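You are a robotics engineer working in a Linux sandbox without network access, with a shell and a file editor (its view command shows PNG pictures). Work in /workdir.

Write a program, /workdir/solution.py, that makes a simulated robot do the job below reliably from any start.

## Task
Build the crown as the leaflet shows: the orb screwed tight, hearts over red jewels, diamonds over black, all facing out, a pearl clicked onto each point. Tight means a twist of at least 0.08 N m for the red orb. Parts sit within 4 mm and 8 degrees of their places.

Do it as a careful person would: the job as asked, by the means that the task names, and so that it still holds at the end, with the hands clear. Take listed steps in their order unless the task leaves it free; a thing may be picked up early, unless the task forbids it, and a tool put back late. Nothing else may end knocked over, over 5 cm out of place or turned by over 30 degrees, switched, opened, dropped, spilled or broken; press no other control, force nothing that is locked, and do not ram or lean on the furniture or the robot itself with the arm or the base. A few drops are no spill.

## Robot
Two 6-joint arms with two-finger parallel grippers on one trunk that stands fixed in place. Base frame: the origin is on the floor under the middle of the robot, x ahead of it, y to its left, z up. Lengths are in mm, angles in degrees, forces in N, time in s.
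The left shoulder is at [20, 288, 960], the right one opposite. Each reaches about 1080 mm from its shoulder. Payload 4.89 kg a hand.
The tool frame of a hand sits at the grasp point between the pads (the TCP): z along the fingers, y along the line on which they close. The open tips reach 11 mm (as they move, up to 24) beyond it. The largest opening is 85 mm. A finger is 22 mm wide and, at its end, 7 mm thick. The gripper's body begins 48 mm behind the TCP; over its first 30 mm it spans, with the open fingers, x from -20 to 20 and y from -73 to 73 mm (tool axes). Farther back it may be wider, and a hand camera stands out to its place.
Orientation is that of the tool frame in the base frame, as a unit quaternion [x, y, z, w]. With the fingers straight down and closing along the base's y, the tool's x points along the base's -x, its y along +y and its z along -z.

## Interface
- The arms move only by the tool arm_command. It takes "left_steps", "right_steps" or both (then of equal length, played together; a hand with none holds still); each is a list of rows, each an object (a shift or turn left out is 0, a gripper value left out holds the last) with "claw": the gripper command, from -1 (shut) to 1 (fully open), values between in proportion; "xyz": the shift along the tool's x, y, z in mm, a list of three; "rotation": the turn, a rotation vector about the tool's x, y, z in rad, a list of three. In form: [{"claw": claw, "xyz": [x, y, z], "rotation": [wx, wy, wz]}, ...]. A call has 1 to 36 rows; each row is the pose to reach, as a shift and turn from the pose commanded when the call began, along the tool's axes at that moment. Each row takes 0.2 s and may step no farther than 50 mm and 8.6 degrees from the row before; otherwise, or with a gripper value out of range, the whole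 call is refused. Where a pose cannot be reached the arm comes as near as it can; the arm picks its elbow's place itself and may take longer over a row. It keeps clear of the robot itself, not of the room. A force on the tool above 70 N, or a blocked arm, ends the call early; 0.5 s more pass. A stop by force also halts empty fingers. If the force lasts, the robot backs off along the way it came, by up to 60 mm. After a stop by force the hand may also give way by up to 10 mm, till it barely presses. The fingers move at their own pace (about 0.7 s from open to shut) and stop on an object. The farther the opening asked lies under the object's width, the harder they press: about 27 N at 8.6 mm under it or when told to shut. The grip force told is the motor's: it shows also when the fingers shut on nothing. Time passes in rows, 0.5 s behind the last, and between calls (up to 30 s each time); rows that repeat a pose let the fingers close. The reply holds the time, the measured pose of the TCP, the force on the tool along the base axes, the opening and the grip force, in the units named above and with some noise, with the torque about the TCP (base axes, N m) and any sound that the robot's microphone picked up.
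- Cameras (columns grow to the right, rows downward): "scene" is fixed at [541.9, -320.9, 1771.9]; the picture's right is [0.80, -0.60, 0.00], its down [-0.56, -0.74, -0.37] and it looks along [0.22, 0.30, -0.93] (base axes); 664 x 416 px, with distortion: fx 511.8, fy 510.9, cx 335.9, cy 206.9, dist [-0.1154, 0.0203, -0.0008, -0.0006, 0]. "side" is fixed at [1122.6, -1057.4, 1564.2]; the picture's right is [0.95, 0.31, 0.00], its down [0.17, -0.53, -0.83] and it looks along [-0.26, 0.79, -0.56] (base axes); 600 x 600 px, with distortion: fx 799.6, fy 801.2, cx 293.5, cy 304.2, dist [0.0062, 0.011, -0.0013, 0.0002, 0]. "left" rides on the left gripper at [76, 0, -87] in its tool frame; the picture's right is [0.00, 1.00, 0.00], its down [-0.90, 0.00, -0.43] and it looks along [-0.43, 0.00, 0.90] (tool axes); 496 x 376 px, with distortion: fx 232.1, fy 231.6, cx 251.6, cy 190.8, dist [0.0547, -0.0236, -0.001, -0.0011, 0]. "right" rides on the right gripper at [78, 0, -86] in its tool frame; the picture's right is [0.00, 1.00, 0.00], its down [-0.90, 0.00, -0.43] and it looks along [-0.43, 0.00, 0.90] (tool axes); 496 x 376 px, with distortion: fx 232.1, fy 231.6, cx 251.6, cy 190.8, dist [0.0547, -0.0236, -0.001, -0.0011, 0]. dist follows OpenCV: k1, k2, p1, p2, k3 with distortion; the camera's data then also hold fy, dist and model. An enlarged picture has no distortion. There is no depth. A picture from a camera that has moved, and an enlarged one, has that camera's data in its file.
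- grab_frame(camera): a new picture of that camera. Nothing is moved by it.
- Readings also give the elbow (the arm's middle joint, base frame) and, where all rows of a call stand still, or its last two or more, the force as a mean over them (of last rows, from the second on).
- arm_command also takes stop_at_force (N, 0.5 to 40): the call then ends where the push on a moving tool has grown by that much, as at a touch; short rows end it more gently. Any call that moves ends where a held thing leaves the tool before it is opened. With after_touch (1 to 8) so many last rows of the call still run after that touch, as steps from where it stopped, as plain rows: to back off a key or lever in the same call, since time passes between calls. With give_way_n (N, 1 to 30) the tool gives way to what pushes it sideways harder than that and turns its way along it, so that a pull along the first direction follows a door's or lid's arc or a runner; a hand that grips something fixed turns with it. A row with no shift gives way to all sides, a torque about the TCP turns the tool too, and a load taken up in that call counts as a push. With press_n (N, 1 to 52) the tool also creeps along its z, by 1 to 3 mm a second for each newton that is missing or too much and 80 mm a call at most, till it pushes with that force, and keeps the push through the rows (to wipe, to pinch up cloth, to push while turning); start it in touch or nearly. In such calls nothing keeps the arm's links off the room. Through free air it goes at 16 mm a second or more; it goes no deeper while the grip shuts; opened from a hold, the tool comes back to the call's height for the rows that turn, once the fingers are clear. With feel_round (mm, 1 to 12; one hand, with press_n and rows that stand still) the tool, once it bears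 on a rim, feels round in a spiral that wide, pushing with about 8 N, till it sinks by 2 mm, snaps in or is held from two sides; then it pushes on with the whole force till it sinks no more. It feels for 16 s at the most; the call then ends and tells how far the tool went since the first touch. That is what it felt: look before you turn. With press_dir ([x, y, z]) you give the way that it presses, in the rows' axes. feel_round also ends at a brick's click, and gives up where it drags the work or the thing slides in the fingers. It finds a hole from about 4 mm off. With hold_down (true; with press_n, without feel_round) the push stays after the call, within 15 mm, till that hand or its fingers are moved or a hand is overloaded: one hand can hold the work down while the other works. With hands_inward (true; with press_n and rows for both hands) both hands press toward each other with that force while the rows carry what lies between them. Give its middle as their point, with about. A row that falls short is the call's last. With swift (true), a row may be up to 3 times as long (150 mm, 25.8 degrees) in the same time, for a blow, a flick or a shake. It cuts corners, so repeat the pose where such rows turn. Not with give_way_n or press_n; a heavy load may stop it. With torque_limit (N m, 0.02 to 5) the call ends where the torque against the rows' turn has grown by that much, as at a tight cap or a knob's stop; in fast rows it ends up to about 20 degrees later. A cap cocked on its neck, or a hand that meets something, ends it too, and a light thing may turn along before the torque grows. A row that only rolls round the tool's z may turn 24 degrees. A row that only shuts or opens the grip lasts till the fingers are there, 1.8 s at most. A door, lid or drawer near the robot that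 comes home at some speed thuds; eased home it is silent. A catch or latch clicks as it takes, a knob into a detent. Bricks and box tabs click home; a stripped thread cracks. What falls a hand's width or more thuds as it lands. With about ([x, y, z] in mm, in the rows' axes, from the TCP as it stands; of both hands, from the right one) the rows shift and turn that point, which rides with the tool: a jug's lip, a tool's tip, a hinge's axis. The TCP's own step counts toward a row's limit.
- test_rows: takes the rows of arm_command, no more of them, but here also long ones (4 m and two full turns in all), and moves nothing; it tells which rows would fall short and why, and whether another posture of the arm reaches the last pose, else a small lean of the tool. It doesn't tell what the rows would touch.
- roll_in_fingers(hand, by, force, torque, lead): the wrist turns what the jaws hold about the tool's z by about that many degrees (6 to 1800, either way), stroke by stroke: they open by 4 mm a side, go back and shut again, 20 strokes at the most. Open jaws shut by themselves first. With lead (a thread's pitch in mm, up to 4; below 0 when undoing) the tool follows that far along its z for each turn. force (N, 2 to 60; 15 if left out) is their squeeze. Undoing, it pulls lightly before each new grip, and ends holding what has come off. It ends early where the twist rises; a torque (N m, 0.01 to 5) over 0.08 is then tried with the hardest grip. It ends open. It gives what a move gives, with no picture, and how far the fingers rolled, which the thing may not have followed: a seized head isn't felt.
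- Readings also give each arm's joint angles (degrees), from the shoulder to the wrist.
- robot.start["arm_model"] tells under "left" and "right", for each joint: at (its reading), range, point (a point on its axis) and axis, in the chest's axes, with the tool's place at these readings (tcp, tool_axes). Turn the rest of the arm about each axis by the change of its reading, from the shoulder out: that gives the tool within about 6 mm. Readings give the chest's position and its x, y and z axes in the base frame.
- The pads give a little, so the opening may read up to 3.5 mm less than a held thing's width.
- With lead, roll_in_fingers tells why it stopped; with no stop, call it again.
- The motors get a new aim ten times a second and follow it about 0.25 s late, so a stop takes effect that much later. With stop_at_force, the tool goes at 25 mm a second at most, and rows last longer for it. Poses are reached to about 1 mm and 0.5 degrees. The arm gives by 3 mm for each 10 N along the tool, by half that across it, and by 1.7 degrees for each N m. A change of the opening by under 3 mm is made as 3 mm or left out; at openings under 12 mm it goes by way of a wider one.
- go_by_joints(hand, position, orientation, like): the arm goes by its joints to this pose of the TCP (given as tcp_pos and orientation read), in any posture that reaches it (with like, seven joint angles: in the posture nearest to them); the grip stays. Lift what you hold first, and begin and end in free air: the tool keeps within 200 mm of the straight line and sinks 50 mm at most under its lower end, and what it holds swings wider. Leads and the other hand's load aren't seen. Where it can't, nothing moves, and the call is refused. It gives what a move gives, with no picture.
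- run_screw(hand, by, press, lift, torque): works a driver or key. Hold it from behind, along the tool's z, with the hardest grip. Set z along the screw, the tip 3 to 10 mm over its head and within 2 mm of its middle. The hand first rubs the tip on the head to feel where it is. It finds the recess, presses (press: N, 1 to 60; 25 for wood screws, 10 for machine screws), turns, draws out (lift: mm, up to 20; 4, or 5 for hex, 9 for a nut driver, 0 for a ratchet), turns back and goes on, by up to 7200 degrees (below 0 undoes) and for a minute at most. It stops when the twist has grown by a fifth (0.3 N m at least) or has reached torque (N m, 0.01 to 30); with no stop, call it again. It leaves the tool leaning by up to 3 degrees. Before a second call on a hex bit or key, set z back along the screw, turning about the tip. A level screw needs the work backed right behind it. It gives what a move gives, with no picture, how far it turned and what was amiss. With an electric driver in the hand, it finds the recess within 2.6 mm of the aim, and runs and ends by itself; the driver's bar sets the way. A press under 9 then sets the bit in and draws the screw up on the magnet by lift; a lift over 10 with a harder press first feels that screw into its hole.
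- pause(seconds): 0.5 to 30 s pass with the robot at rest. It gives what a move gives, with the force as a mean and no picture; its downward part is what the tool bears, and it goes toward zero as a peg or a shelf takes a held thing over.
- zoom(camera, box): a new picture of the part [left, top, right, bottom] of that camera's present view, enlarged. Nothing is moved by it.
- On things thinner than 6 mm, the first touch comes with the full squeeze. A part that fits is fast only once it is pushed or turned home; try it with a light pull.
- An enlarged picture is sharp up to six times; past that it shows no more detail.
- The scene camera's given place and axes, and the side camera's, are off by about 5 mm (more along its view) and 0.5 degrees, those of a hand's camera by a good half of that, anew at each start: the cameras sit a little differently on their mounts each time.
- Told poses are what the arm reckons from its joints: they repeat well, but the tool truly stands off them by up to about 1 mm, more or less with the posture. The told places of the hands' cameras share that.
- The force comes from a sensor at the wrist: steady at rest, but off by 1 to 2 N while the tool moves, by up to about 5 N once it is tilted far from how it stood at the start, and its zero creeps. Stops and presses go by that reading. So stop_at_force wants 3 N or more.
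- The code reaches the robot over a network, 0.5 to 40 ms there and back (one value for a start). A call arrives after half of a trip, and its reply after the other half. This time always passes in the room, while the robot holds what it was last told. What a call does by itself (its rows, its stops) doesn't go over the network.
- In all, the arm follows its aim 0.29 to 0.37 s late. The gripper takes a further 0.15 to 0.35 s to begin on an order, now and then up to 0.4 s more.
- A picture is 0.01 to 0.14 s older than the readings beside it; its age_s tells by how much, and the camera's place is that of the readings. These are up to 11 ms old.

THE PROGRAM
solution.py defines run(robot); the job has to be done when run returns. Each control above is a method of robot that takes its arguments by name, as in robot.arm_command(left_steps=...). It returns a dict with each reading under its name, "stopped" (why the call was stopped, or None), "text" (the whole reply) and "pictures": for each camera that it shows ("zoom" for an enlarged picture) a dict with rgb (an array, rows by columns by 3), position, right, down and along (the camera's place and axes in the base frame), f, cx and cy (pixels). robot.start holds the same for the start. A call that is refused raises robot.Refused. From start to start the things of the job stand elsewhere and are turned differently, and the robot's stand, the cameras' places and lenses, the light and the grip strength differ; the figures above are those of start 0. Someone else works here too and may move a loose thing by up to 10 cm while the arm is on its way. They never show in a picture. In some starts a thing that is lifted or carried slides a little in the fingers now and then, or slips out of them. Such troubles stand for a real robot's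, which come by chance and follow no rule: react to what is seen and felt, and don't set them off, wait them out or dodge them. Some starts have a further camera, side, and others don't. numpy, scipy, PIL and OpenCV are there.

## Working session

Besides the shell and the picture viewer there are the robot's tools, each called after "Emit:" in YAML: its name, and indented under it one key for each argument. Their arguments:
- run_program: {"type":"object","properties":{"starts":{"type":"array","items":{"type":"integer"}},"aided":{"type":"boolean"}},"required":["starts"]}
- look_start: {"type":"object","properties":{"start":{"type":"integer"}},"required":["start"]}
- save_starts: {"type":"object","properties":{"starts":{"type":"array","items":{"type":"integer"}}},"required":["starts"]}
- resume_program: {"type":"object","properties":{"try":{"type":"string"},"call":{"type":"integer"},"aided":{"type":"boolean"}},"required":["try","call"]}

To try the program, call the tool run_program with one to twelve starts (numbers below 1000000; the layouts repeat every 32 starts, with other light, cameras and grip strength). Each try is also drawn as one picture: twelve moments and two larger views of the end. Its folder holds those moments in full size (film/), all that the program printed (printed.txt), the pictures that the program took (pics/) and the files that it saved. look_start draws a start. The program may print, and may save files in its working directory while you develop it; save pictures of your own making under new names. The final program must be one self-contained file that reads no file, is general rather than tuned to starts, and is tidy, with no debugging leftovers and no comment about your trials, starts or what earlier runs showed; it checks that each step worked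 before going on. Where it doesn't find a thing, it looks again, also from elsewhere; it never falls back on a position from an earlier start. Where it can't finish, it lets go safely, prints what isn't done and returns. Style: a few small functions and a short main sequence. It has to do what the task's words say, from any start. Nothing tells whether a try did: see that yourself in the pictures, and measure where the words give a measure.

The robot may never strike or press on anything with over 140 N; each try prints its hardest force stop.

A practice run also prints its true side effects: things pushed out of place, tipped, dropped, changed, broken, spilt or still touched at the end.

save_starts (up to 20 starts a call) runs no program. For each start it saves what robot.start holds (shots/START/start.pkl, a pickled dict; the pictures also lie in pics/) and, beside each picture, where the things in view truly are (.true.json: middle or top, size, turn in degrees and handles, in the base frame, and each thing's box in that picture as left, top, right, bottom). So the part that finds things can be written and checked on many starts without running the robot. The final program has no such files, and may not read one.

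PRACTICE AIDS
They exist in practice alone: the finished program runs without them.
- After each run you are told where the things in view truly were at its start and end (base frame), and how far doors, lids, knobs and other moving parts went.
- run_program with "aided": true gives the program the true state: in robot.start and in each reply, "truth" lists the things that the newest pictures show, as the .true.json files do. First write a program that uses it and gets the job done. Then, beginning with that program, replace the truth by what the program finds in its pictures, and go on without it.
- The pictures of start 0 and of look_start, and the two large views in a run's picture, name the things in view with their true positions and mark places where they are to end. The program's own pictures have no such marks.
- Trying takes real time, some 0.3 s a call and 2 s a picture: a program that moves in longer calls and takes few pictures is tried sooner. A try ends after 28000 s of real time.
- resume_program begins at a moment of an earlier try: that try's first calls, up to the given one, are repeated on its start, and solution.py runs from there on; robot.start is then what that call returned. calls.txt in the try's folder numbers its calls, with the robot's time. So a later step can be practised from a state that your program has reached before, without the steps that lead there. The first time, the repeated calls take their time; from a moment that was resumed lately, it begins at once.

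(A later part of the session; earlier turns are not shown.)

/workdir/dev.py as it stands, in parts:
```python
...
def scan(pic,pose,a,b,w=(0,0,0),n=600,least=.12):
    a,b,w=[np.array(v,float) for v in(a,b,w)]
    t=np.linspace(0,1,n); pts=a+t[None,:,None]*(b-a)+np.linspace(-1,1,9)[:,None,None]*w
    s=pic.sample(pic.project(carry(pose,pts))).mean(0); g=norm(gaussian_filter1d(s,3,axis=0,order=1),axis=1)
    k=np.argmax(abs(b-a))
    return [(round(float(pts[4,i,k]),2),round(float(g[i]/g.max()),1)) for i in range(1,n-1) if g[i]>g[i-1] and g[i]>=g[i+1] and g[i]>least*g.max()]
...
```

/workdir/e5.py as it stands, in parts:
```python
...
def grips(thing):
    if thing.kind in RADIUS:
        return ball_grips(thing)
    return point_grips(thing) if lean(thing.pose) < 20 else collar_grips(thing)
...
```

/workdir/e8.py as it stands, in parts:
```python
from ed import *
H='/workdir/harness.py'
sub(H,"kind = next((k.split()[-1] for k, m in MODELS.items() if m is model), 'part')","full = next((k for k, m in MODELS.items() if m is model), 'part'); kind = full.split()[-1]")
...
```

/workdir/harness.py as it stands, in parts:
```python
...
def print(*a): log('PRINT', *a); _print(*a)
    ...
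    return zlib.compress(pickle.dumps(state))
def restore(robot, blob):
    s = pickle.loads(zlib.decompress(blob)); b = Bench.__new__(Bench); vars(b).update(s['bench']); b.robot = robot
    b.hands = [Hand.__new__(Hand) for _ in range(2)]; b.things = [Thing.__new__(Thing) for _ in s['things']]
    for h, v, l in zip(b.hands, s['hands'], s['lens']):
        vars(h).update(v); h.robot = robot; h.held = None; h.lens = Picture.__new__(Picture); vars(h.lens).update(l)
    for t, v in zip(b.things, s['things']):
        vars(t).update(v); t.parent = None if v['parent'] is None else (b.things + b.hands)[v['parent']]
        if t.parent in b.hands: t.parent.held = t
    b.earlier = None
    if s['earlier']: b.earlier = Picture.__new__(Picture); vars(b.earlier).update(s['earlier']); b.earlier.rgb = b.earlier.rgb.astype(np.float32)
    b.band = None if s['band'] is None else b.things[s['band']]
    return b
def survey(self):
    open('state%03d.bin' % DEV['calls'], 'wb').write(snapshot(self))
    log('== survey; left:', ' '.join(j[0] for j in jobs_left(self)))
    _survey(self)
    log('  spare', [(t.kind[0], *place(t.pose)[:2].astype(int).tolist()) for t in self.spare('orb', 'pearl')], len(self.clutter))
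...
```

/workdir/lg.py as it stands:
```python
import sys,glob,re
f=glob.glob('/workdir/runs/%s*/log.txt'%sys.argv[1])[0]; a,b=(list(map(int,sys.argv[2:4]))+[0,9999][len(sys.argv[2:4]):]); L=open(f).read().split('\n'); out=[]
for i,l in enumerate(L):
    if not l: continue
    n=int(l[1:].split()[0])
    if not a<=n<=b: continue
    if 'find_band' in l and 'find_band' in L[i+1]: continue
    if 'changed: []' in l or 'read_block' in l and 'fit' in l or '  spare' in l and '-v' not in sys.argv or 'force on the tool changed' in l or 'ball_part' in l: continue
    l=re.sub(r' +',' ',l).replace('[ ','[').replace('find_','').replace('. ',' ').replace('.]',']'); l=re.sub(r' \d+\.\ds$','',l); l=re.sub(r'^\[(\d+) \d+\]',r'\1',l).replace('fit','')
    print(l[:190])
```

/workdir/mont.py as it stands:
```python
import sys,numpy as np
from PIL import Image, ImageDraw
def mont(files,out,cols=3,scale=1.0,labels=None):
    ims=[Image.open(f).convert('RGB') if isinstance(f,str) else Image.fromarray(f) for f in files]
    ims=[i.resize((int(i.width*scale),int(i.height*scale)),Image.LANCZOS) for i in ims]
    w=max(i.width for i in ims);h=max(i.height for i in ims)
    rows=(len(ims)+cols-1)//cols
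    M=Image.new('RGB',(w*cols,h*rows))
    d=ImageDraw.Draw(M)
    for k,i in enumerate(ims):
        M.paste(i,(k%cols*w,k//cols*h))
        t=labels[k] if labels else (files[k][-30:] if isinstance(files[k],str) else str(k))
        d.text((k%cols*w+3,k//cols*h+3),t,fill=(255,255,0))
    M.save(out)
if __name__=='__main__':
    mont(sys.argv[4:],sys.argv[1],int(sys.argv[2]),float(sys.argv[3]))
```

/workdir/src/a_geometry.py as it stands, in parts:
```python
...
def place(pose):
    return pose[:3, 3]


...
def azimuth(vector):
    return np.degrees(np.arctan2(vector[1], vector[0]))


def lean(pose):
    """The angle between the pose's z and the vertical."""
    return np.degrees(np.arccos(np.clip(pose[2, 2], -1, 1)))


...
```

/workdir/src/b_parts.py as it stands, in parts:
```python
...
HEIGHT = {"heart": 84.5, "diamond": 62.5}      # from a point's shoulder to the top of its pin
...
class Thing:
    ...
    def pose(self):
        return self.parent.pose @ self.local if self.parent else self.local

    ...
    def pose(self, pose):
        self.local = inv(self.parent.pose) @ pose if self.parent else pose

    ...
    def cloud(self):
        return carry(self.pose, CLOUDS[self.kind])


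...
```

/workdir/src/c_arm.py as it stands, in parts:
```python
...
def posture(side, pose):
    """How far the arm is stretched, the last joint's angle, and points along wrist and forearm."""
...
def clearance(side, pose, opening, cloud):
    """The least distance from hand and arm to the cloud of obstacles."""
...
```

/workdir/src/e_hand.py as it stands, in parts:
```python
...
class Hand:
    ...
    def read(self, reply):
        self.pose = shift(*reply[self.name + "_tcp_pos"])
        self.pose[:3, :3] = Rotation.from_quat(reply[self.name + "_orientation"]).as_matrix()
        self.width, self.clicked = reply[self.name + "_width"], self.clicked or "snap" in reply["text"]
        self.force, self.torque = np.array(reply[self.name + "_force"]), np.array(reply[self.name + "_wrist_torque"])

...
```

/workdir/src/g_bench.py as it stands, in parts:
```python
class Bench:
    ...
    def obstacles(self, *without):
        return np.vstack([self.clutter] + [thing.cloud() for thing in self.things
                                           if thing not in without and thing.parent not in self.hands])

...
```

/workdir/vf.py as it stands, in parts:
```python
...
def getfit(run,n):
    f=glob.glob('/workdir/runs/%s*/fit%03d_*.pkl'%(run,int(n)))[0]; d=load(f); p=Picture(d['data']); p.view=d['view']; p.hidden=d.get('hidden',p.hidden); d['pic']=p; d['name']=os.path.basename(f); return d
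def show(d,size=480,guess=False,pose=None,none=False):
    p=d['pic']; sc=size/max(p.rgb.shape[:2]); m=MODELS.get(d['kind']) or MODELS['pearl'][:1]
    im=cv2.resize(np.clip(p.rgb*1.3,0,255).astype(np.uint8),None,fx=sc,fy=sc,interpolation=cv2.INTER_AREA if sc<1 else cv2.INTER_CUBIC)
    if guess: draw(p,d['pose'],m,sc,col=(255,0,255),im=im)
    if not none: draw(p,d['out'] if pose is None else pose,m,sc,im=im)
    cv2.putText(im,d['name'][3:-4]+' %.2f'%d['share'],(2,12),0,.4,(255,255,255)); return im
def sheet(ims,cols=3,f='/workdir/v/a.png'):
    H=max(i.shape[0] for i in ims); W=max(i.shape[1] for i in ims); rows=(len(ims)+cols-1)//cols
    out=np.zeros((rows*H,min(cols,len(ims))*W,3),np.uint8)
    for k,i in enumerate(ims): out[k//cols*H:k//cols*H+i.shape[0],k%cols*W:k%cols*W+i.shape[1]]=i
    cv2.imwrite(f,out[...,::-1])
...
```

```bash
cd /workdir; for s in 135 127; do echo "#### $s"; python3 lg.py 022_start$s | awk '/FORCED/{p=1} p' | grep -v "no diamond can\|== survey" | head -75 | cut -c1-170; done
```

```text
#### 135
107 FORCED DROP heart [760.1 94 866.9]
107 PRINT Trouble: forced drop
112 changed: [('heart point', [703, 134, 747], -132, 92)]
114 017_inspect_block_block q 0.55 d [0.1 0.2 -0 ] [-0 0 0.1] err [0.6 -2.2 0.5] dyaw 0.3 lean 0.0/0
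114 read_block 
114 -> [('diamond', -175), ('diamond', -175), ('heart', -175)]
118 018_inspect_block_block q 0.43 d [-0.1 0.1 -0.1] [0 0 -0.1] err [-0.9 -2.1 0.4] dyaw 0.2 lean 0.0/0
118 read_block 
118 -> [('diamond', 179), ('heart', 179)]
118 spot_stray heart
118 -> [(array([730., 114., 746]), 140), (array([696., 120., 746]), 20), (array([718., 146., 746]), -100)]
120 019_fallen_heart q 0.84 err [-1 0.5 3.6] dyaw 134.8 lean 88.6/92
120 take 0.15 left heart at [726 112.9 749.9] tilt 45 roll 148 -> [775.8 1.2 785.9] tilt 44 roll -69
124 020_point_heart q 0.76 d [-3 0.1 -1.5] [0.2 -2.5 -0.6] err [0.2 -0.3 0.3] dyaw 61.9 lean 91.1/92
126 touch False off [-0.8 0.5 1.9] F [-4.5 2.4 4.6] Tz 0.15 w 18.1
129 -> (True, 10.8)
129 put_on heart [775.8 1.2 785.9]
133 021_hanging_point_heart q 0.68 d [-2.8 1.3 -1 ] [0.9 2.1 0.4] err [-0.1 0.2 -0.9] dyaw -179.4 lean 2.4/1 
134 022_band_band q 0.60 d [-0.2 -0 -0.2] [0 0.1 0.1] err [-0.7 -0.4 0.3] dyaw 0.1 lean 0.1/0
136 touch False off [0.5 0.4 1.6] F [-1.5 0.8 2.7] Tz 0.19 w 10.8
139 023_point_heart q 0.61 d [1.4 0 1.1] [-0 0.9 -0.1] err [-0.9 1.1 1.2] dyaw -180.0 lean 0.8/0
139 -> True
142 changed: [('heart point', [776, 2, 818], 6, 0)]
142 take 0.00 left heart at [775.1 2.6 787 ] tilt 30 roll -152 -> [721.9 -119.1 785.8] tilt 30 roll 155
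145 024_point_heart q 0.53 d [0.7 0.1 0.2] [0 1 0.1] err [-0.7 -0.2 1.5] dyaw 0.1 lean 0.2/0
147 touch False off [-0.1 -0.6 -0.1] F [-1.3 -0.3 0.3] Tz -0.02 w 17.6
150 -> (True, 4.1)
150 put_on heart [721.9 -119.1 785.8]
155 025_held_point_heart q 0.78 d [0.2 0.3 -0.7] [0 -0.1 0.5] err [-1 -0.1 0.6] dyaw 0.5 lean 0.1/0 
156 026_band_band q 0.87 d [0.2 0.5 0.3] [0.1 0 0 ] err [-0.3 0 0.8] dyaw 0.1 lean 0.1/0
158 touch False off [-0.7 0.1 0.7] F [-0.5 -0.7 1.2] Tz 0.09 w 4.1
161 027_point_heart q 0.53 d [0.1 -0.4 1 ] [0.1 -0 -0.8] err [-0 -0.5 1.6] dyaw 0.3 lean 0.0/0
161 -> True
164 changed: [('heart point', [722, -118, 818], -55, 0)]
164 take 0.07 right heart at [882.3 -284.7 767 ] tilt 30 roll 85 -> [853.2 -104.8 786.3] tilt 30 roll -122
167 028_point_heart q 0.66 d [0 -2.1 0.6] [-0.1 0.2 -0.2] err [0 0.3 0.8] dyaw 0.2 lean 0.2/0
169 touch False off [-0.1 -0.3 -0.1] F [-1.2 -0.8 0.4] Tz 0.16 w 18.1
172 -> (True, 4.1)
172 put_on heart [853.2 -104.8 786.3]
176 029_held_point_heart q 0.78 d [0 0.1 -0.2] [-0.3 0.1 0.1] err [0.4 -0.3 0.3] dyaw 0.3 lean 0.1/0 
177 030_band_band q 0.79 d [0.1 0.6 0.4] [-0 0.1 -0.2] err [-0 -0.5 0.9] dyaw -0.1 lean 0.1/0
179 touch False off [0.1 -0.3 0.9] F [0.9 -1.1 2.4] Tz 0.04 w 4.1
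182 031_point_heart q 0.56 d [0.6 -0.3 0.8] [-0.1 -0 -0.2] err [-0.2 0 1.4] dyaw -0.3 lean 0.1/0
182 -> True
185 changed: [('heart point', [854, -105, 818], 66, 0)]
185 turn_crown 
198 034_band_band q 0.72 d [0 0 -0] [-0 -0 0] err [-0.3 -0.6 0.8] dyaw -0.6 lean 0.1/0
201 changed: [('crown band', [784, -74, 776], 52, 0), ('heart point', [712, -102, 818], -69, 0), ('heart point', [844, -121, 818], 52, 0), ('red orb', [784, -74, 823], 12
201 take -0.29 right heart at [899.1 93.9 767 ] tilt 50 roll -109 -> [795 0.6 786.1] tilt 50 roll 154
204 035_point_heart q 0.73 d [-0.6 -1.9 -0.2] [0.1 -0.1 0 ] err [-0.2 -0.1 0 ] dyaw 0.2 lean 0.2/0
206 touch False off [-0.4 0.1 0.4] F [1.5 -0.4 0.6] Tz 0.07 w 17.6
209 -> (True, 5.9)
209 put_on heart [795 0.6 786.1]
214 036_held_point_heart q 0.71 d [-1.1 -0.1 -2.4] [0.4 1.1 0.6] err [0.5 0.2 -2.7] dyaw 1.0 lean 1.3/2 
215 037_band_band q 0.92 d [-0.2 0.8 -0.2] [-0 0 0.2] err [-0.1 0.1 0.3] dyaw -0.4 lean 0.0/0
217 touch False off [0 0.4 0 ] F [-0.9 -1.4 0.2] Tz 0.16 w 5.9
220 038_point_heart q 0.62 d [0.8 -1.1 -0.2] [-0.7 -0.7 1.4] err [0.8 0.6 -0.1] dyaw 1.1 lean 1.0/0
220 -> True
224 changed: [('heart point', [795, 1, 818], 172, 0)]
224 take 0.04 right diamond at [742.9 -297.7 767 ] tilt 15 roll -77 -> [724.3 -26.7 785.9] tilt 15 roll -146
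227 039_point_diamond q 0.83 d [0.5 -1.6 0.6] [0.1 -0.2 -0.1] err [-0.6 -0.1 0.9] dyaw 0.3 lean 0.2/0
229 touch False off [0.4 0.2 0.2] F [0.6 -0.3 0.3] Tz 0.01 w 18.1
232 -> (True, 5.9)
232 put_on diamond [724.3 -26.7 785.9]
235 040_held_point_diamond q 0.79 d [-1.1 0.3 0.3] [0.3 0.3 -0.8] err [0.6 0.4 0.2] dyaw -0.3 lean 0.5/1 
236 041_band_band q 0.87 d [0.2 -0.5 -0.1] [-0.1 0.1 -0.1] err [-0.2 -0.4 0.4] dyaw -0.5 lean 0.1/0
238 touch False off [-0.7 -0.3 1.2] F [0.5 -0.7 2 ] Tz 0.04 w 5.9
241 042_point_diamond q 0.60 d [0.6 1.1 0.9] [0.1 -0.1 0.1] err [0.2 -0.6 1.2] dyaw -0.4 lean 0.2/0
241 -> True
244 changed: [('amond point', [723, -27, 807], -128, 0)]
244 take -0.03 right diamond at [812.6 -291.2 767 ] tilt 15 roll -78 -> [854.5 -46.5 785.8] tilt 15 roll 90
247 043_point_diamond q 0.79 d [-0.3 -1.2 0.7] [0.1 -0.1 -0 ] err [-0.1 -0.9 1 ] dyaw 0.3 lean 0.2/0
249 touch False off [0.2 0.3 0.5] F [0.8 -0.7 0.2] Tz 0.01 w 18.1
252 -> (True, 5.9)
252 put_on diamond [854.5 -46.5 785.8]
#### 127
107 FORCED DROP heart [789.4 261.1 866.3]
107 PRINT Trouble: forced drop
112 changed: [('heart point', [395, 501, 1048], -179, 36)]
112 put_on heart [817.9 127.6 786.2]
115 017_held_point_heart q 0.81 d [-0.5 -0.8 -32.5] [-6.2 0.5 1.4] err [0 0.2 0.2] dyaw 0.3 lean 6.3/6 SLIDE
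116 018_band_band q 0.87 d [-0.2 0.4 -0.2] [0.1 -0 -0.1] err [-0.4 0.3 0.3] dyaw -0.0 lean 0.1/0
116 -> False
116 turn_crown 
128 021_band_band q 0.67 d [-0 0 0] [-0 0 0.1] err [-1.2 -0.5 -0.6] dyaw 0.2 lean 0.2/0
131 changed: [('crown band', [878, 81, 776], -52, 0), ('heart point', [391, 497, 1047], -178, 35), ('red orb', [878, 81, 823], 162, 0)]
131 put_on heart [817.1 33.4 785.1]
134 022_held_point_heart q 0.83 d [-0.3 0.7 0.5] [0.5 0.2 -0.2] err [-0.7 0.9 0.6] dyaw -0.1 lean 0.5/1 
135 023_band_band q 0.88 d [0.1 0.4 -0.2] [-0 0.1 -0.1] err [-1.1 -0.2 0.3] dyaw 0.2 lean 0.1/0
137 touch False off [0.6 0 0.5] F [-0.3 1 1.9] Tz -0.02 w 10.0
140 024_point_heart q 0.49 d [2.2 0 -0.5] [-0.4 -1.5 -2.9] err [-0.7 -0.2 -0.4] dyaw -2.7 lean 1.6/0
140 -> True
143 changed: [('heart point', [817, 33, 818], -52, 0)]
143 turn_crown 
153 027_band_band q 0.74 d [-0 0 0] [0 0 0] err [-0.1 0.2 0.8] dyaw -0.1 lean 0.1/0
156 changed: [('crown band', [878, 81, 776], -66, 0), ('heart point', [807, 50, 818], -66, 0), ('red orb', [878, 81, 823], 147, 0)]
156 take -0.10 right heart at [890.5 -68.2 767 ] tilt 40 roll -93 -> [886 156.8 786.3] tilt 40 roll 148
159 028_point_heart q 0.74 d [0.8 2.8 -0.6] [3.5 -0.6 1.4] err [-0.9 -2.1 -0.4] dyaw 1.4 lean 3.6/0
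161 touch False off [0.7 0.4 -0.2] F [1.2 -1.3 1 ] Tz 0.04 w 18.0
164 -> (True, 4.0)
164 put_on heart [886 156.8 786.3]
169 029_held_point_heart q 0.67 d [0.1 -4.1 0.6] [-3.4 0 -0.4] err [-0.7 0 -0.5] dyaw -0.5 lean 3.7/4 
170 030_band_band q 0.77 d [-0.5 -0.4 -0.9] [-0 -0.1 0.1] err [-0.7 0.1 -0.4] dyaw -0.0 lean 0.1/0
172 touch False off [-0.4 0 0.7] F [-0.1 -1.2 1.7] Tz 0.14 w 4.0
175 031_point_heart q 0.43 d [1.1 1 -0.1] [0.4 -0.5 1.3] err [-0.5 0.6 -0.7] dyaw 1.3 lean 0.5/0
175 -> True
179 changed: [('heart point', [885, 157, 818], 174, 0)]
179 turn_crown 
189 034_band_band q 0.69 d [-0 0 0] [0 0 0.2] err [-0.4 0.3 0.5] dyaw 0.5 lean 0.1/0
192 changed: [('crown band', [878, 81, 776], -94, 0), ('heart point', [801, 86, 818], -94, 0), ('heart point', [920, 145, 818], 146, 0), ('red orb', [878, 81, 823], 120, 
192 take -0.23 left heart at [926.2 235.6 767 ] tilt 30 roll 71 -> [911.4 13.3 785.9] tilt 30 roll -134
195 035_point_heart q 0.69 d [1 -1.5 0.7] [-0 -0.2 -0.1] err [-0.3 0.3 1 ] dyaw 0.1 lean 0.2/0
197 touch False off [-0.6 -0.8 -0.7] F [-0.2 0.3 0 ] Tz 0.04 w 18.4
200 -> (True, 4.0)
200 put_on heart [911.4 13.3 785.9]
205 036_held_point_heart q 0.69 d [0.2 -0.7 -0.4] [-0 -0.2 -0 ] err [0 0 0.2] dyaw -0.2 lean 0.3/0 
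206 037_band_band q 0.91 d [0.2 -0.2 -0.5] [-0 -0.1 0.1] err [-0.5 0.1 0 ] dyaw 0.5 lean 0.1/0
208 touch False off [0.2 0.1 0.7] F [-1.1 0.3 2.8] Tz -0.05 w 4.0
211 038_point_heart q 0.48 d [-0.1 0.1 0.7] [-0.2 -0.1 0.1] err [-0.5 0.3 0.6] dyaw -0.4 lean 0.3/0
211 -> True
214 changed: [('heart point', [912, 13, 818], 27, 0)]
214 take -0.04 right diamond at [750.5 -70.6 767 ] tilt 15 roll 68 -> [835.5 17.7 785.6] tilt 15 roll 122
217 039_point_diamond q 0.72 d [0.2 -1.3 0.3] [-0 -0.1 0.1] err [-0.7 -0.3 0.5] dyaw 0.0 lean 0.1/0
219 touch False off [-0.1 -0.1 0.1] F [-0.5 -0.7 0 ] Tz 0.08 w 18.0
222 -> (True, 6.0)
222 put_on diamond [835.5 17.7 785.6]
224 040_held_point_diamond q 0.76 d [-1.1 -0 -0.5] [0.2 0.5 0.8] err [0.2 -0.7 -0.4] dyaw 0.1 lean 0.4/0 
225 041_band_band q 0.73 d [-0.5 -0 -1.5] [-0.1 -0.1 -0 ] err [0.2 -0.6 -1 ] dyaw -0.5 lean 0.1/0
227 touch False off [-0.3 0.1 1.3] F [-0.8 -0.8 2.1] Tz 0.07 w 6.0
230 042_point_diamond q 0.51 d [0.5 -0.7 1.6] [-0.1 0 0.2] err [-0.5 0.1 0.6] dyaw -0.3 lean 0.1/0
230 -> True
233 changed: [('amond point', [835, 18, 807], -33, 0)]
233 take -0.10 left diamond at [857.7 250 767 ] tilt 15 roll -94 -> [843.3 149.5 784.4] tilt 15 roll -141
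236 043_point_diamond q 0.68 d [0.7 -1.2 0.8] [0.2 0.2 -0.1] err [0.2 0.4 1 ] dyaw -0.0 lean 0.3/0
238 touch False off [1 -0.2 0.6] F [-0.3 -0.6 0.6] Tz -0.01 w 18.0
241 -> (True, 6.0)
241 put_on diamond [843.3 149.5 784.4]
243 044_held_point_diamond q 0.71 d [-1.5 -0.8 -2.9] [-1.9 0.7 -0.6] err [-0 0.1 -2.4] dyaw 0.7 lean 2.0/1 
244 045_band_band q 0.88 d [-0.2 0.1 -0.1] [-0 -0.1 -0.2] err [0.2 -0.4 0.4] dyaw 0.3 lean 0.1/0
246 touch False off [0.1 0.2 0.8] F [-0.1 -0.4 0.7] Tz 0.01 w 6.0
249 046_point_diamond q 0.63 d [0.3 -0.1 -0.6] [-0.5 -0 -0.4] err [0.3 0 -0.6] dyaw -0.0 lean 0.5/0
249 -> True
252 changed: [('amond point', [843, 150, 807], -154, 0)]
252 turn_crown 
262 049_band_band q 0.53 d [0.1 0.3 -0.4] [0.1 -0 0.2] err [-0.5 1.2 -0.9] dyaw -2.3 lean 0.3/0
265 changed: [('crown band', [877, 82, 776], -133, 0), ('heart point', [822, 134, 818], -133, 0), ('amond point', [804, 60, 807], -73, 0), ('heart point', [859, 7, 818], 
265 turn_crown 
265 take -0.37 right diamond at [820.5 -69.4 767 ] tilt 20 roll 68 -> [929.9 29.2 785 ] tilt 20 roll -153
268 050_point_diamond q 0.71 d [-0.3 -1.7 0.7] [0.1 0 0 ] err [-0.3 0.3 0.9] dyaw -0.0 lean 0.1/0
270 touch False off [0.1 0.4 -0.3] F [-0.2 -0.8 0.2] Tz 0.07 w 18.0
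273 -> (True, 6.0)
```

```bash
cd /workdir && export OMP_NUM_THREADS=1; for s in 127 128 133 140 130; do echo "#### $s"; python3 lg.py 022_start$s | grep -A14 "FORCED" | grep -v "== survey\|block\|-> \[('" | tail -11 | cut -c1-190; done; cat > state.py <<'EOF'
from dev import *
import zlib,re
src=open('/workdir/harness.py').read()
exec(src[src.index('def restore'):src.index('def survey')])
def state(run,call=None):
    fs=sorted(glob.glob('/workdir/runs/%s*/state*.bin'%run)); f=fs[-1] if call is None else [x for x in fs if int(re.findall(r'(\d+)\.bin',x)[0])>=call][0]
    return restore(None,open(f,'rb').read())
def plot(b,extra=(),f='/workdir/v/a.png',mid=None,ext=300,sc=1.5):
    mid=place(b.band.pose) if mid is None else mid; n=int(2*ext*sc); im=np.zeros((n,n,3),np.uint8)
    def put(c,col):
        for p in c[np.argsort(c[:,2])]:
            cv2.circle(im,(int((mid[1]-p[1]+ext)*sc),int((mid[0]-p[0]+ext)*sc)),1,tuple(int(v*np.clip(.35+(p[2]-740)/120,0,1)) for v in col),-1)
    put(b.clutter,(255,80,80)); put(b.open_places,(0,160,0))
    for t in b.things: put(t.cloud(),(255,255,0) if t.kind in HEIGHT else (255,255,255))
    for c in extra: put(c,(0,255,255))
    return im
EOF
cat > t1.py <<'EOF'
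from state import *
from vf import sheet
ims=[]
for s in (127,128,133,140):
    b=state('022_start%d'%s); t=[t for t in b.things if t.kind in HEIGHT and t.parent is None][0]; cloud=b.obstacles(t)
    print(s,place(t.pose),azimuth(t.pose[:3,2]),lean(t.pose))
    for cost,tool in grips(t):
        print('   %.2f'%cost,[('%.0f %.0f %.0f'%(posture(h.side,tool)[0],posture(h.side,tool)[1],clearance(h.side,tool,18,cloud))) for h in b.hands])
    ims.append(plot(b,ext=260,sc=1.2))
sheet(ims,2)
EOF
python3 t1.py
```

```text
#### 127
--
276 FORCED DROP diamond [836.7 -55.4 951 ]
276 PRINT Trouble: forced drop
281 changed: [('amond point', [955, -6, 744], 97, 87)]
284 -> []
289 -> []
289 spot_stray diamond
289 -> [(array([974., 0., 746]), -170), (array([966., -10., 746]), 100), (array([952., -4., 746]), 10)]
291 053_fallen_diamond q 0.72 err [1.5 1.3 -4.1] dyaw 5.7 lean 87.4/87
291 turn_crown 
291 rearrange 
#### 128
131 FORCED DROP heart [972.7 -131.4 867.4]
131 PRINT Trouble: forced drop
136 changed: [('heart point', [1073, -55, 744], 105, 89)]
144 spot_stray heart
144 -> [(array([1042., -66., 746]), 20), (array([1066., -40., 746]), -110), (array([1074., -72., 746]), 140)]
149 023_fallen_heart q 0.85 err [-0.5 -0.9 1.4] dyaw -127.1 lean 88.8/89
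149 turn_crown 
149 rearrange 
#### 133
149 024_point_heart q 0.77 d [-0.6 0.3 -1.1] [0.1 -0.7 -0.3] err [0.6 0.5 -0.9] dyaw 126.1 lean 88.9/89
--
217 FORCED DROP diamond [645.2 44.9 862.7]
217 PRINT Trouble: forced drop
222 changed: [('amond point', [704, 50, 745], -125, 85)]
230 -> []
230 spot_stray diamond
230 -> [(array([720., 42., 746]), 150), (array([710., 66., 746]), -100), (array([690., 44., 746]), 20)]
232 039_fallen_diamond q 0.77 err [-0.9 0.9 3.4] dyaw 177.4 lean 82.7/85
232 turn_crown 
232 rearrange 
#### 140
158 FORCED DROP heart [896.7 -110.1 852.3]
158 PRINT Trouble: forced drop
163 changed: [('heart point', [970, -59, 747], -44, 91)]
170 spot_stray heart
170 -> [(array([946., -80., 746]), 40), (array([976., -58., 746]), -140), (array([958., -50., 746]), -80)]
174 030_fallen_heart q 0.79 err [2.4 1 -3.8] dyaw 99.2 lean 91.5/91
174 turn_crown 
174 rearrange 
#### 130
124 021_point_heart q 0.59 d [0.2 0.2 0.6] [0.2 0.1 0 ] err [0.5 -0.8 1.9] dyaw -0.2 lean 0.2/0
124 -> True
--
196 FORCED DROP diamond [743.1 -215.5 862.2]
196 PRINT Trouble: forced drop
200 changed: [('amond point', [558, -89, 4], 35, 87)]
208 spot_stray diamond
208 -> []
208 take -0.05 right diamond at [816.6 -247.1 767 ] tilt 15 roll -87 -> [754.4 -129.6 786.5] tilt 15 roll -53
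210 036_point_diamond q 0.80 d [0.3 -1.9 0.7] [0.1 -0.1 0.2] err [0.4 -0.1 0.9] dyaw 0.5 lean 0.1/0
212 touch False off [0.9 -0.9 0.2] F [-0.3 -0.6 1 ] Tz -0.01 w 18.4
127 [977.24  -2.83 739.58] -173.10226251036573 86.89062411838499
   0.03 ['738 -157 -16', '710 171 -16']
   0.03 ['752 -155 -27', '728 170 -27']
   0.07 ['734 -160 -16', '702 172 -16']
   0.07 ['776 -154 -29', '756 169 -29']
   0.15 ['823 -154 -9', '811 169 -9']
   0.20 ['850 -154 -10', '841 169 -10']
   0.30 ['933 -158 -9', '934 171 -9']
   0.40 ['1018 -163 -20', '1028 173 -20']
128 [1040.61  -64.31  745.21] 14.888751232131474 89.02271283857253
   0.03 ['1218 20 -42', '1223 1 -36']
   0.03 ['1178 24 -51', '1177 2 -38']
   0.07 ['1256 16 -45', '1266 1 -36']
   0.07 ['1138 27 -38', '1128 2 -21']
   0.15 ['1079 31 -14', '1055 2 -5']
   0.20 ['1050 32 -5', '1018 2 -5']
   0.30 ['985 33 1', '934 2 1']
   0.40 ['941 30 -3', '874 2 7']
133 [720.47  38.27 745.42] 145.21638271770084 83.12335981534181
   0.03 ['447 164 -10', '647 109 -10']
   0.03 ['466 163 -10', '648 110 -10']
   0.07 ['441 166 -10', '650 109 -10']
   0.07 ['497 163 -7', '652 111 -7']
   0.15 ['557 163 -3', '666 114 -3']
   0.20 ['593 164 -10', '676 116 -10']
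   0.30 ['691 167 -18', '708 124 -18']
   0.40 ['786 170 -37', '749 134 -37']
140 [949.81 -81.74 744.25] 45.92665099290269 91.8014926517634
   0.03 ['1020 46 -30', '1109 19 -30']
   0.03 ['998 52 5', '1065 23 5']
   0.07 ['1045 39 -50', '1150 15 -50']
   0.07 ['977 56 16', '1020 26 16']
   0.15 ['950 62 30', '952 29 30']
   0.20 ['938 64 28', '920 31 28']
   0.30 ['912 67 36', '841 32 36']
   0.40 ['898 68 -6', '784 29 -6']
```

View /workdir/v/a.png

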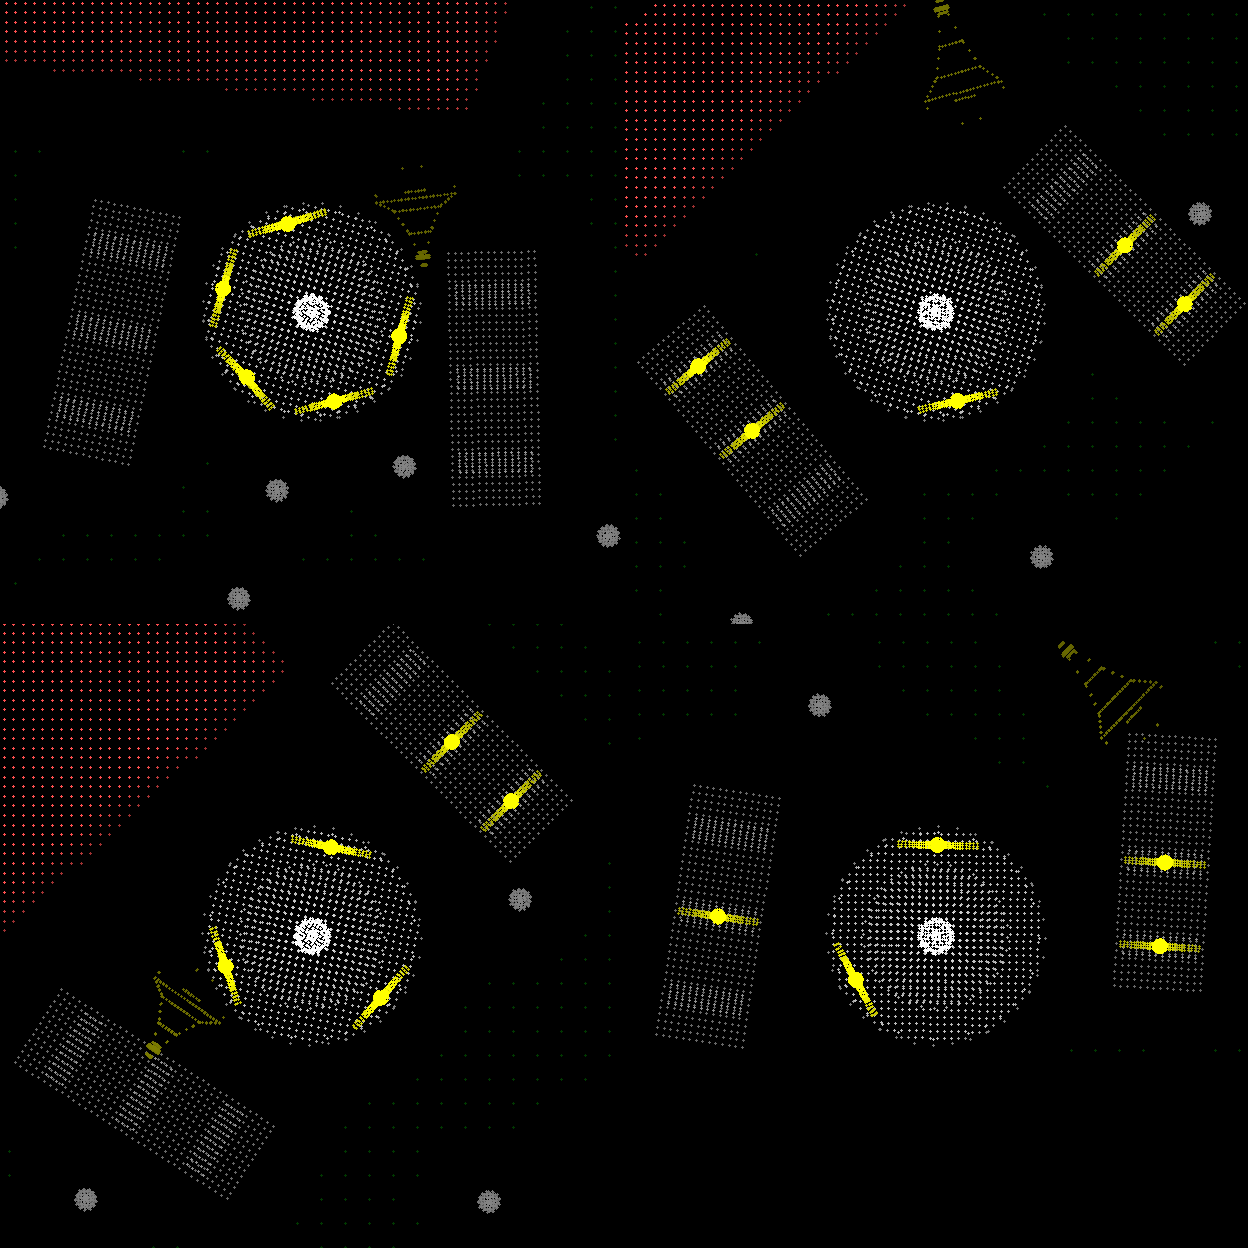

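```bash
cd /workdir && for f in runs/0{09,1,20,21}*/log.txt; do n=$(grep -c "left the tool\|not in the fingers" $f); if [ $n -gt 0 ]; then echo "## $f"; grep -B6 -A8 -m1 "left the tool\|not in the fingers" $f | grep "take \|put_on\|left the\|changed\|fingers" | cut -c1-230; fi; done 2>/dev/null; ls runs | wc -l; grep -l "The crown is built" runs/*/printed.txt | wc -l
```

```text
## runs/018_start37/log.txt
[91 247] take 0.30 left heart at [599.5  18.3 767. ] tilt 30 roll -6 -> [845.9 -70.4 785.5] tilt 30 roll 101
[102 278]   ! ['stopped in row 11 (left hand): the held thing left the tool; the commanded pose is now the measured one']
[102 278] PRINT Trouble: the left hand was stopped: stopped in row 11 (left hand): the held thing left the tool; the commanded pose is now the measured one
[105 286]   changed: [('crown band', [794, -78, 776], -37, 0), ('heart point', [853, -89, 789], -3, 87), ('red orb', [794, -78, 823], -149, 0)]
[112 312] PRINT Trouble: the heart is not in the fingers
## runs/020_start38/log.txt
[364 826]   changed: []
[364 826] put_on diamond [857.9 -44.2 786.2]
[366 835]   ! ['heard: thud', 'stopped in row 5 (right hand): the held thing left the tool; the commanded pose is now the measured one']
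[366 835] PRINT Trouble: the right hand was stopped: stopped in row 5 (right hand): the held thing left the tool; the commanded pose is now the measured one
[371 847]   changed: [('amond point', [740, -220, 747], -104, 82)]
[371 847] take 0.32 left pearl at [679.3 212.6 751. ] tilt 15 roll -4 -> [800.8  75.9 852.3] tilt 15 roll -9
## runs/020_start55/log.txt
[209 536] take 0.02 right diamond at [ 742.6 -215.9  767. ] tilt 15 roll 74 -> [841.7 -62.6 786.3] tilt 15 roll 108
[216 553] put_on diamond [841.7 -62.6 786.3]
[217 555]   ! ['stopped in row 8 (right hand): the held thing left the tool; the commanded pose is now the measured one']
[217 555] PRINT Trouble: the right hand was stopped: stopped in row 8 (right hand): the held thing left the tool; the commanded pose is now the measured one
[222 567]   changed: [('amond point', [759, -185, 788], -92, 0), ('amond point', [829, -188, 788], -92, 0)]
[225 576] take -0.01 right diamond at [ 758.7 -187.6  767. ] tilt 15 roll 74 -> [841.7 -62.6 786.3] tilt 15 roll 108
## runs/021_start106/log.txt
[295 656] take 0.08 right pearl at [ 937.  -227.8  751. ] tilt 15 roll -4 -> [839.5 -53.  854. ] tilt 15 roll 4
[302 674] put_on pearl [839.5 -53.  854. ]
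[303 676]   ! ['heard: thud', 'stopped in row 10 (right hand): the held thing left the tool; the commanded pose is now the measured one']
[303 676] PRINT Trouble: the right hand was stopped: stopped in row 10 (right hand): the held thing left the tool; the commanded pose is now the measured one
[308 686]   changed: [('pearl', [820, -187, 755], -88, 139)]
[308 686] take -0.10 right pearl at [1003.  -111.8  751. ] tilt 30 roll -0 -> [839.5 -53.  854. ] tilt 30 roll -6
## runs/021_start115/log.txt
[339 788] take -0.07 right pearl at [ 999.9 -235.   751. ] tilt 30 roll -3 -> [947.5  14.6 874.6] tilt 30 roll 7
[346 805] put_on pearl [947.5  14.6 874.6]
[347 806]   ! ['stopped in row 4 (right hand): the held thing left the tool; the commanded pose is now the measured one']
[347 806] PRINT Trouble: the right hand was stopped: stopped in row 4 (right hand): the held thing left the tool; the commanded pose is now the measured one
[352 818]   changed: [('pearl', [941, -214, 749], 174, 72)]
[352 818] take -0.04 right pearl at [ 946. -220.  751.] tilt 30 roll 16 -> [947.5  14.6 874.6] tilt 30 roll 7
## runs/021_start122/log.txt
[391 914] PRINT Trouble: the pearl is not in the fingers
[396 925]   changed: [('crown band', [908, -10, 776], -137, 0), ('heart point', [983, 7, 818], 103, 0), ('amond point', [833, -26, 807], -77, 0), ('heart point', [885, -83, 818], -17, 0), ('amond point', [930, 64, 807], 163, 0), (
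[399 934] take -0.03 right pearl at [ 968.9 -299.8  751. ] tilt 30 roll 1 -> [959.5 -65.5 853.8] tilt 30 roll 19
61
10
```

```bash
cd /workdir && for f in runs/0{1,2}*/log.txt; do n=$(grep -c "SLIDE" $f); t=$(grep -c "\] take" $f); l=$(grep -c "left the tool" $f); echo -n "$(basename $(dirname $f) | sed s/_start/:/) t$t s$n l$l | "; done; echo; grep -h "SLIDE" runs/02[01]*/log.txt | cut -c1-150 | head -40
```

```text
016:33 t13 s0 l0 | 016:36 t7 s0 l0 | 016:37 t13 s0 l0 | 016:41 t8 s0 l0 | 016:43 t9 s0 l0 | 016:67 t10 s0 l0 | 017:33 t3 s0 l0 | 017:37 t3 s0 l0 | 017:43 t3 s0 l0 | 017:67 t3 s0 l0 | 018:33 t15 s0 l0 | 018:37 t6 s0 l2 | 018:43 t16 s0 l0 | 018:67 t15 s0 l0 | 020:38 t14 s23 l2 | 020:46 t13 s17 l0 | 020:47 t4 s29 l0 | 020:52 t4 s13 l0 | 020:54 t16 s24 l0 | 020:55 t10 s10 l2 | 020:57 t16 s14 l0 | 020:60 t16 s16 l0 | 020:64 t16 s42 l0 | 020:66 t15 s8 l0 | 020:73 t4 s29 l0 | 020:82 t16 s16 l0 | 021:104 t16 s0 l0 | 021:106 t15 s0 l2 | 021:108 t15 s0 l0 | 021:109 t21 s0 l0 | 021:112 t18 s0 l0 | 021:113 t15 s0 l0 | 021:115 t19 s2 l2 | 021:117 t15 s0 l0 | 021:122 t17 s0 l0 | 021:123 t15 s0 l0 | 021:125 t15 s0 l0 | 021:126 t6 s1 l0 | 022:127 t9 s1 l0 | 022:128 t5 s0 l0 | 022:130 t9 s1 l0 | 022:133 t9 s1 l0 | 022:135 t14 s0 l0 | 022:140 t6 s0 l0 | 
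[111 294]     SLIDE [ 0.  12.6 -9.6] [10.5  0.   0. ]
[114 298]     SLIDE [  0.  -13.6   0.4] [-10.5   0.    0. ]
[121 308]     SLIDE [ 0.  12.6 -9.6] [10.5  0.   0. ]
[124 312]     SLIDE [  0.  -13.6   2.4] [-10.5   0.    0. ]
[131 321]     SLIDE [ 0.  12.6 -9.6] [10.5  0.   0. ]
[134 326]     SLIDE [  0.  -13.6   2.4] [-10.5   0.    0. ]
[141 336]     SLIDE [ 0.  12.6 -9.6] [10.5  0.   0. ]
[144 340]     SLIDE [  0.  -13.6   2.4] [-10.5   0.    0. ]
[151 349]     SLIDE [ 0.  12.6 -9.6] [10.5  0.   0. ]
[160 372]     SLIDE [  0.  -13.6   2.4] [-10.5   0.    0. ]
[185 426]     SLIDE [ 0.  14.6  0.4] [10.5  0.   0. ]
[225 517]     SLIDE [ 0.  -9.9 -9.7] [-9.  0.  0.]
[228 522]     SLIDE [ 0.  11.9  0.3] [9. 0. 0.]
[235 531]     SLIDE [ 0.  -9.9 -7.7] [-9.  0.  0.]
[238 535]     SLIDE [ 0.  11.9  0.3] [9. 0. 0.]
[245 544]     SLIDE [ 0.  -9.9 -7.7] [-9.  0.  0.]
[248 548]     SLIDE [ 0.  11.9  2.3] [9. 0. 0.]
[255 557]     SLIDE [  0.   -9.3 -11.8] [-7.5  0.   0. ]
[275 597]     SLIDE [ 0. -5. 10.] [0. 0. 0.]
[293 642]     SLIDE [ 0.   0.3 -6. ] [3. 0. 0.]
[297 648]     SLIDE [0.  6.3 6. ] [3. 0. 0.]
[333 734]     SLIDE [ 0.  14.2  6.5] [12.  0.  0.]
[351 785]     SLIDE [  0.  -13.5  -5.1] [-15.   0.   0.]
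[114 312]     SLIDE [ 0.  -1.7  6. ] [-1.5  0.   0. ]
[144 384]     SLIDE [  0.  -11.6 -13.6] [-10.5   0.    0. ]
[184 482]     SLIDE [ 0.   9.9 -3.7] [9. 0. 0.]
[213 550]     SLIDE [0.  7.9 0.3] [9. 0. 0.]
[244 629]     SLIDE [ 0.  -7.9 -1.7] [-9.  0.  0.]
[248 641]     SLIDE [0.  7.9 0.3] [9. 0. 0.]
[256 658]     SLIDE [ 0.  -7.3  2.2] [-7.5  0.   0. ]
[260 672]     SLIDE [0.  7.9 0.3] [9. 0. 0.]
[268 688]     SLIDE [  0.   -8.2 -11.5] [-12.   0.   0.]
[272 700]     SLIDE [0.  7.2 8.5] [12.  0.  0.]
[280 716]     SLIDE [  0.  -10.8  -3.3] [-13.5   0.    0. ]
[284 728]     SLIDE [ 0.  12.2  0.5] [12.  0.  0.]
[292 745]     SLIDE [  0.  -11.2  -1.5] [-12.   0.   0.]
[301 768]     SLIDE [ 0.  11.2  0.5] [12.  0.  0.]
[309 785]     SLIDE [ 0.  -9.2 -7.5] [-12.   0.   0.]
[313 796]     SLIDE [ 0.  11.2 -3.5] [12.  0.  0.]
[321 813]     SLIDE [  0.  -10.2  -7.5] [-12.   0.   0.]
```

```bash
cd /workdir && export OMP_NUM_THREADS=1; cat > t1.py <<'EOF'
from vf import *
ims=[]
for run,n in (('022_start135',19),('022_start135',20),('022_start135',21),('022_start133',24),('022_start133',39),('022_start127',53)):
    d=getfit(run,n); ims.append(show(d,420))
    if 'fallen' not in d['name']: print(d['name'],scan(d['pic'],d['out'],(2,-16,-12),(2,16,-12),(0,0,3)),scan(d['pic'],d['out'],(2,0,-30),(2,0,0),(0,3,0)))
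sheet(ims)
EOF
python3 t1.py
```

```text
fit020_find_point_heart.pkl [(-9.22, 0.1), (-7.93, 0.6), (-7.29, 0.4), (8.09, 1.0), (10.87, 0.3)] [(-28.0, 1.0), (-20.13, 0.2)]
fit021_find_hanging_point_heart.pkl [(-10.66, 0.8), (-8.89, 0.5), (-7.83, 1.0), (7.93, 0.2), (8.79, 0.6)] [(-29.7, 0.2), (-25.14, 1.0), (-20.83, 0.4)]
fit024_find_point_heart.pkl [(-8.04, 0.9), (8.2, 1.0), (10.18, 0.2)] [(-27.95, 1.0), (-20.88, 0.1), (-19.98, 0.5)]
```

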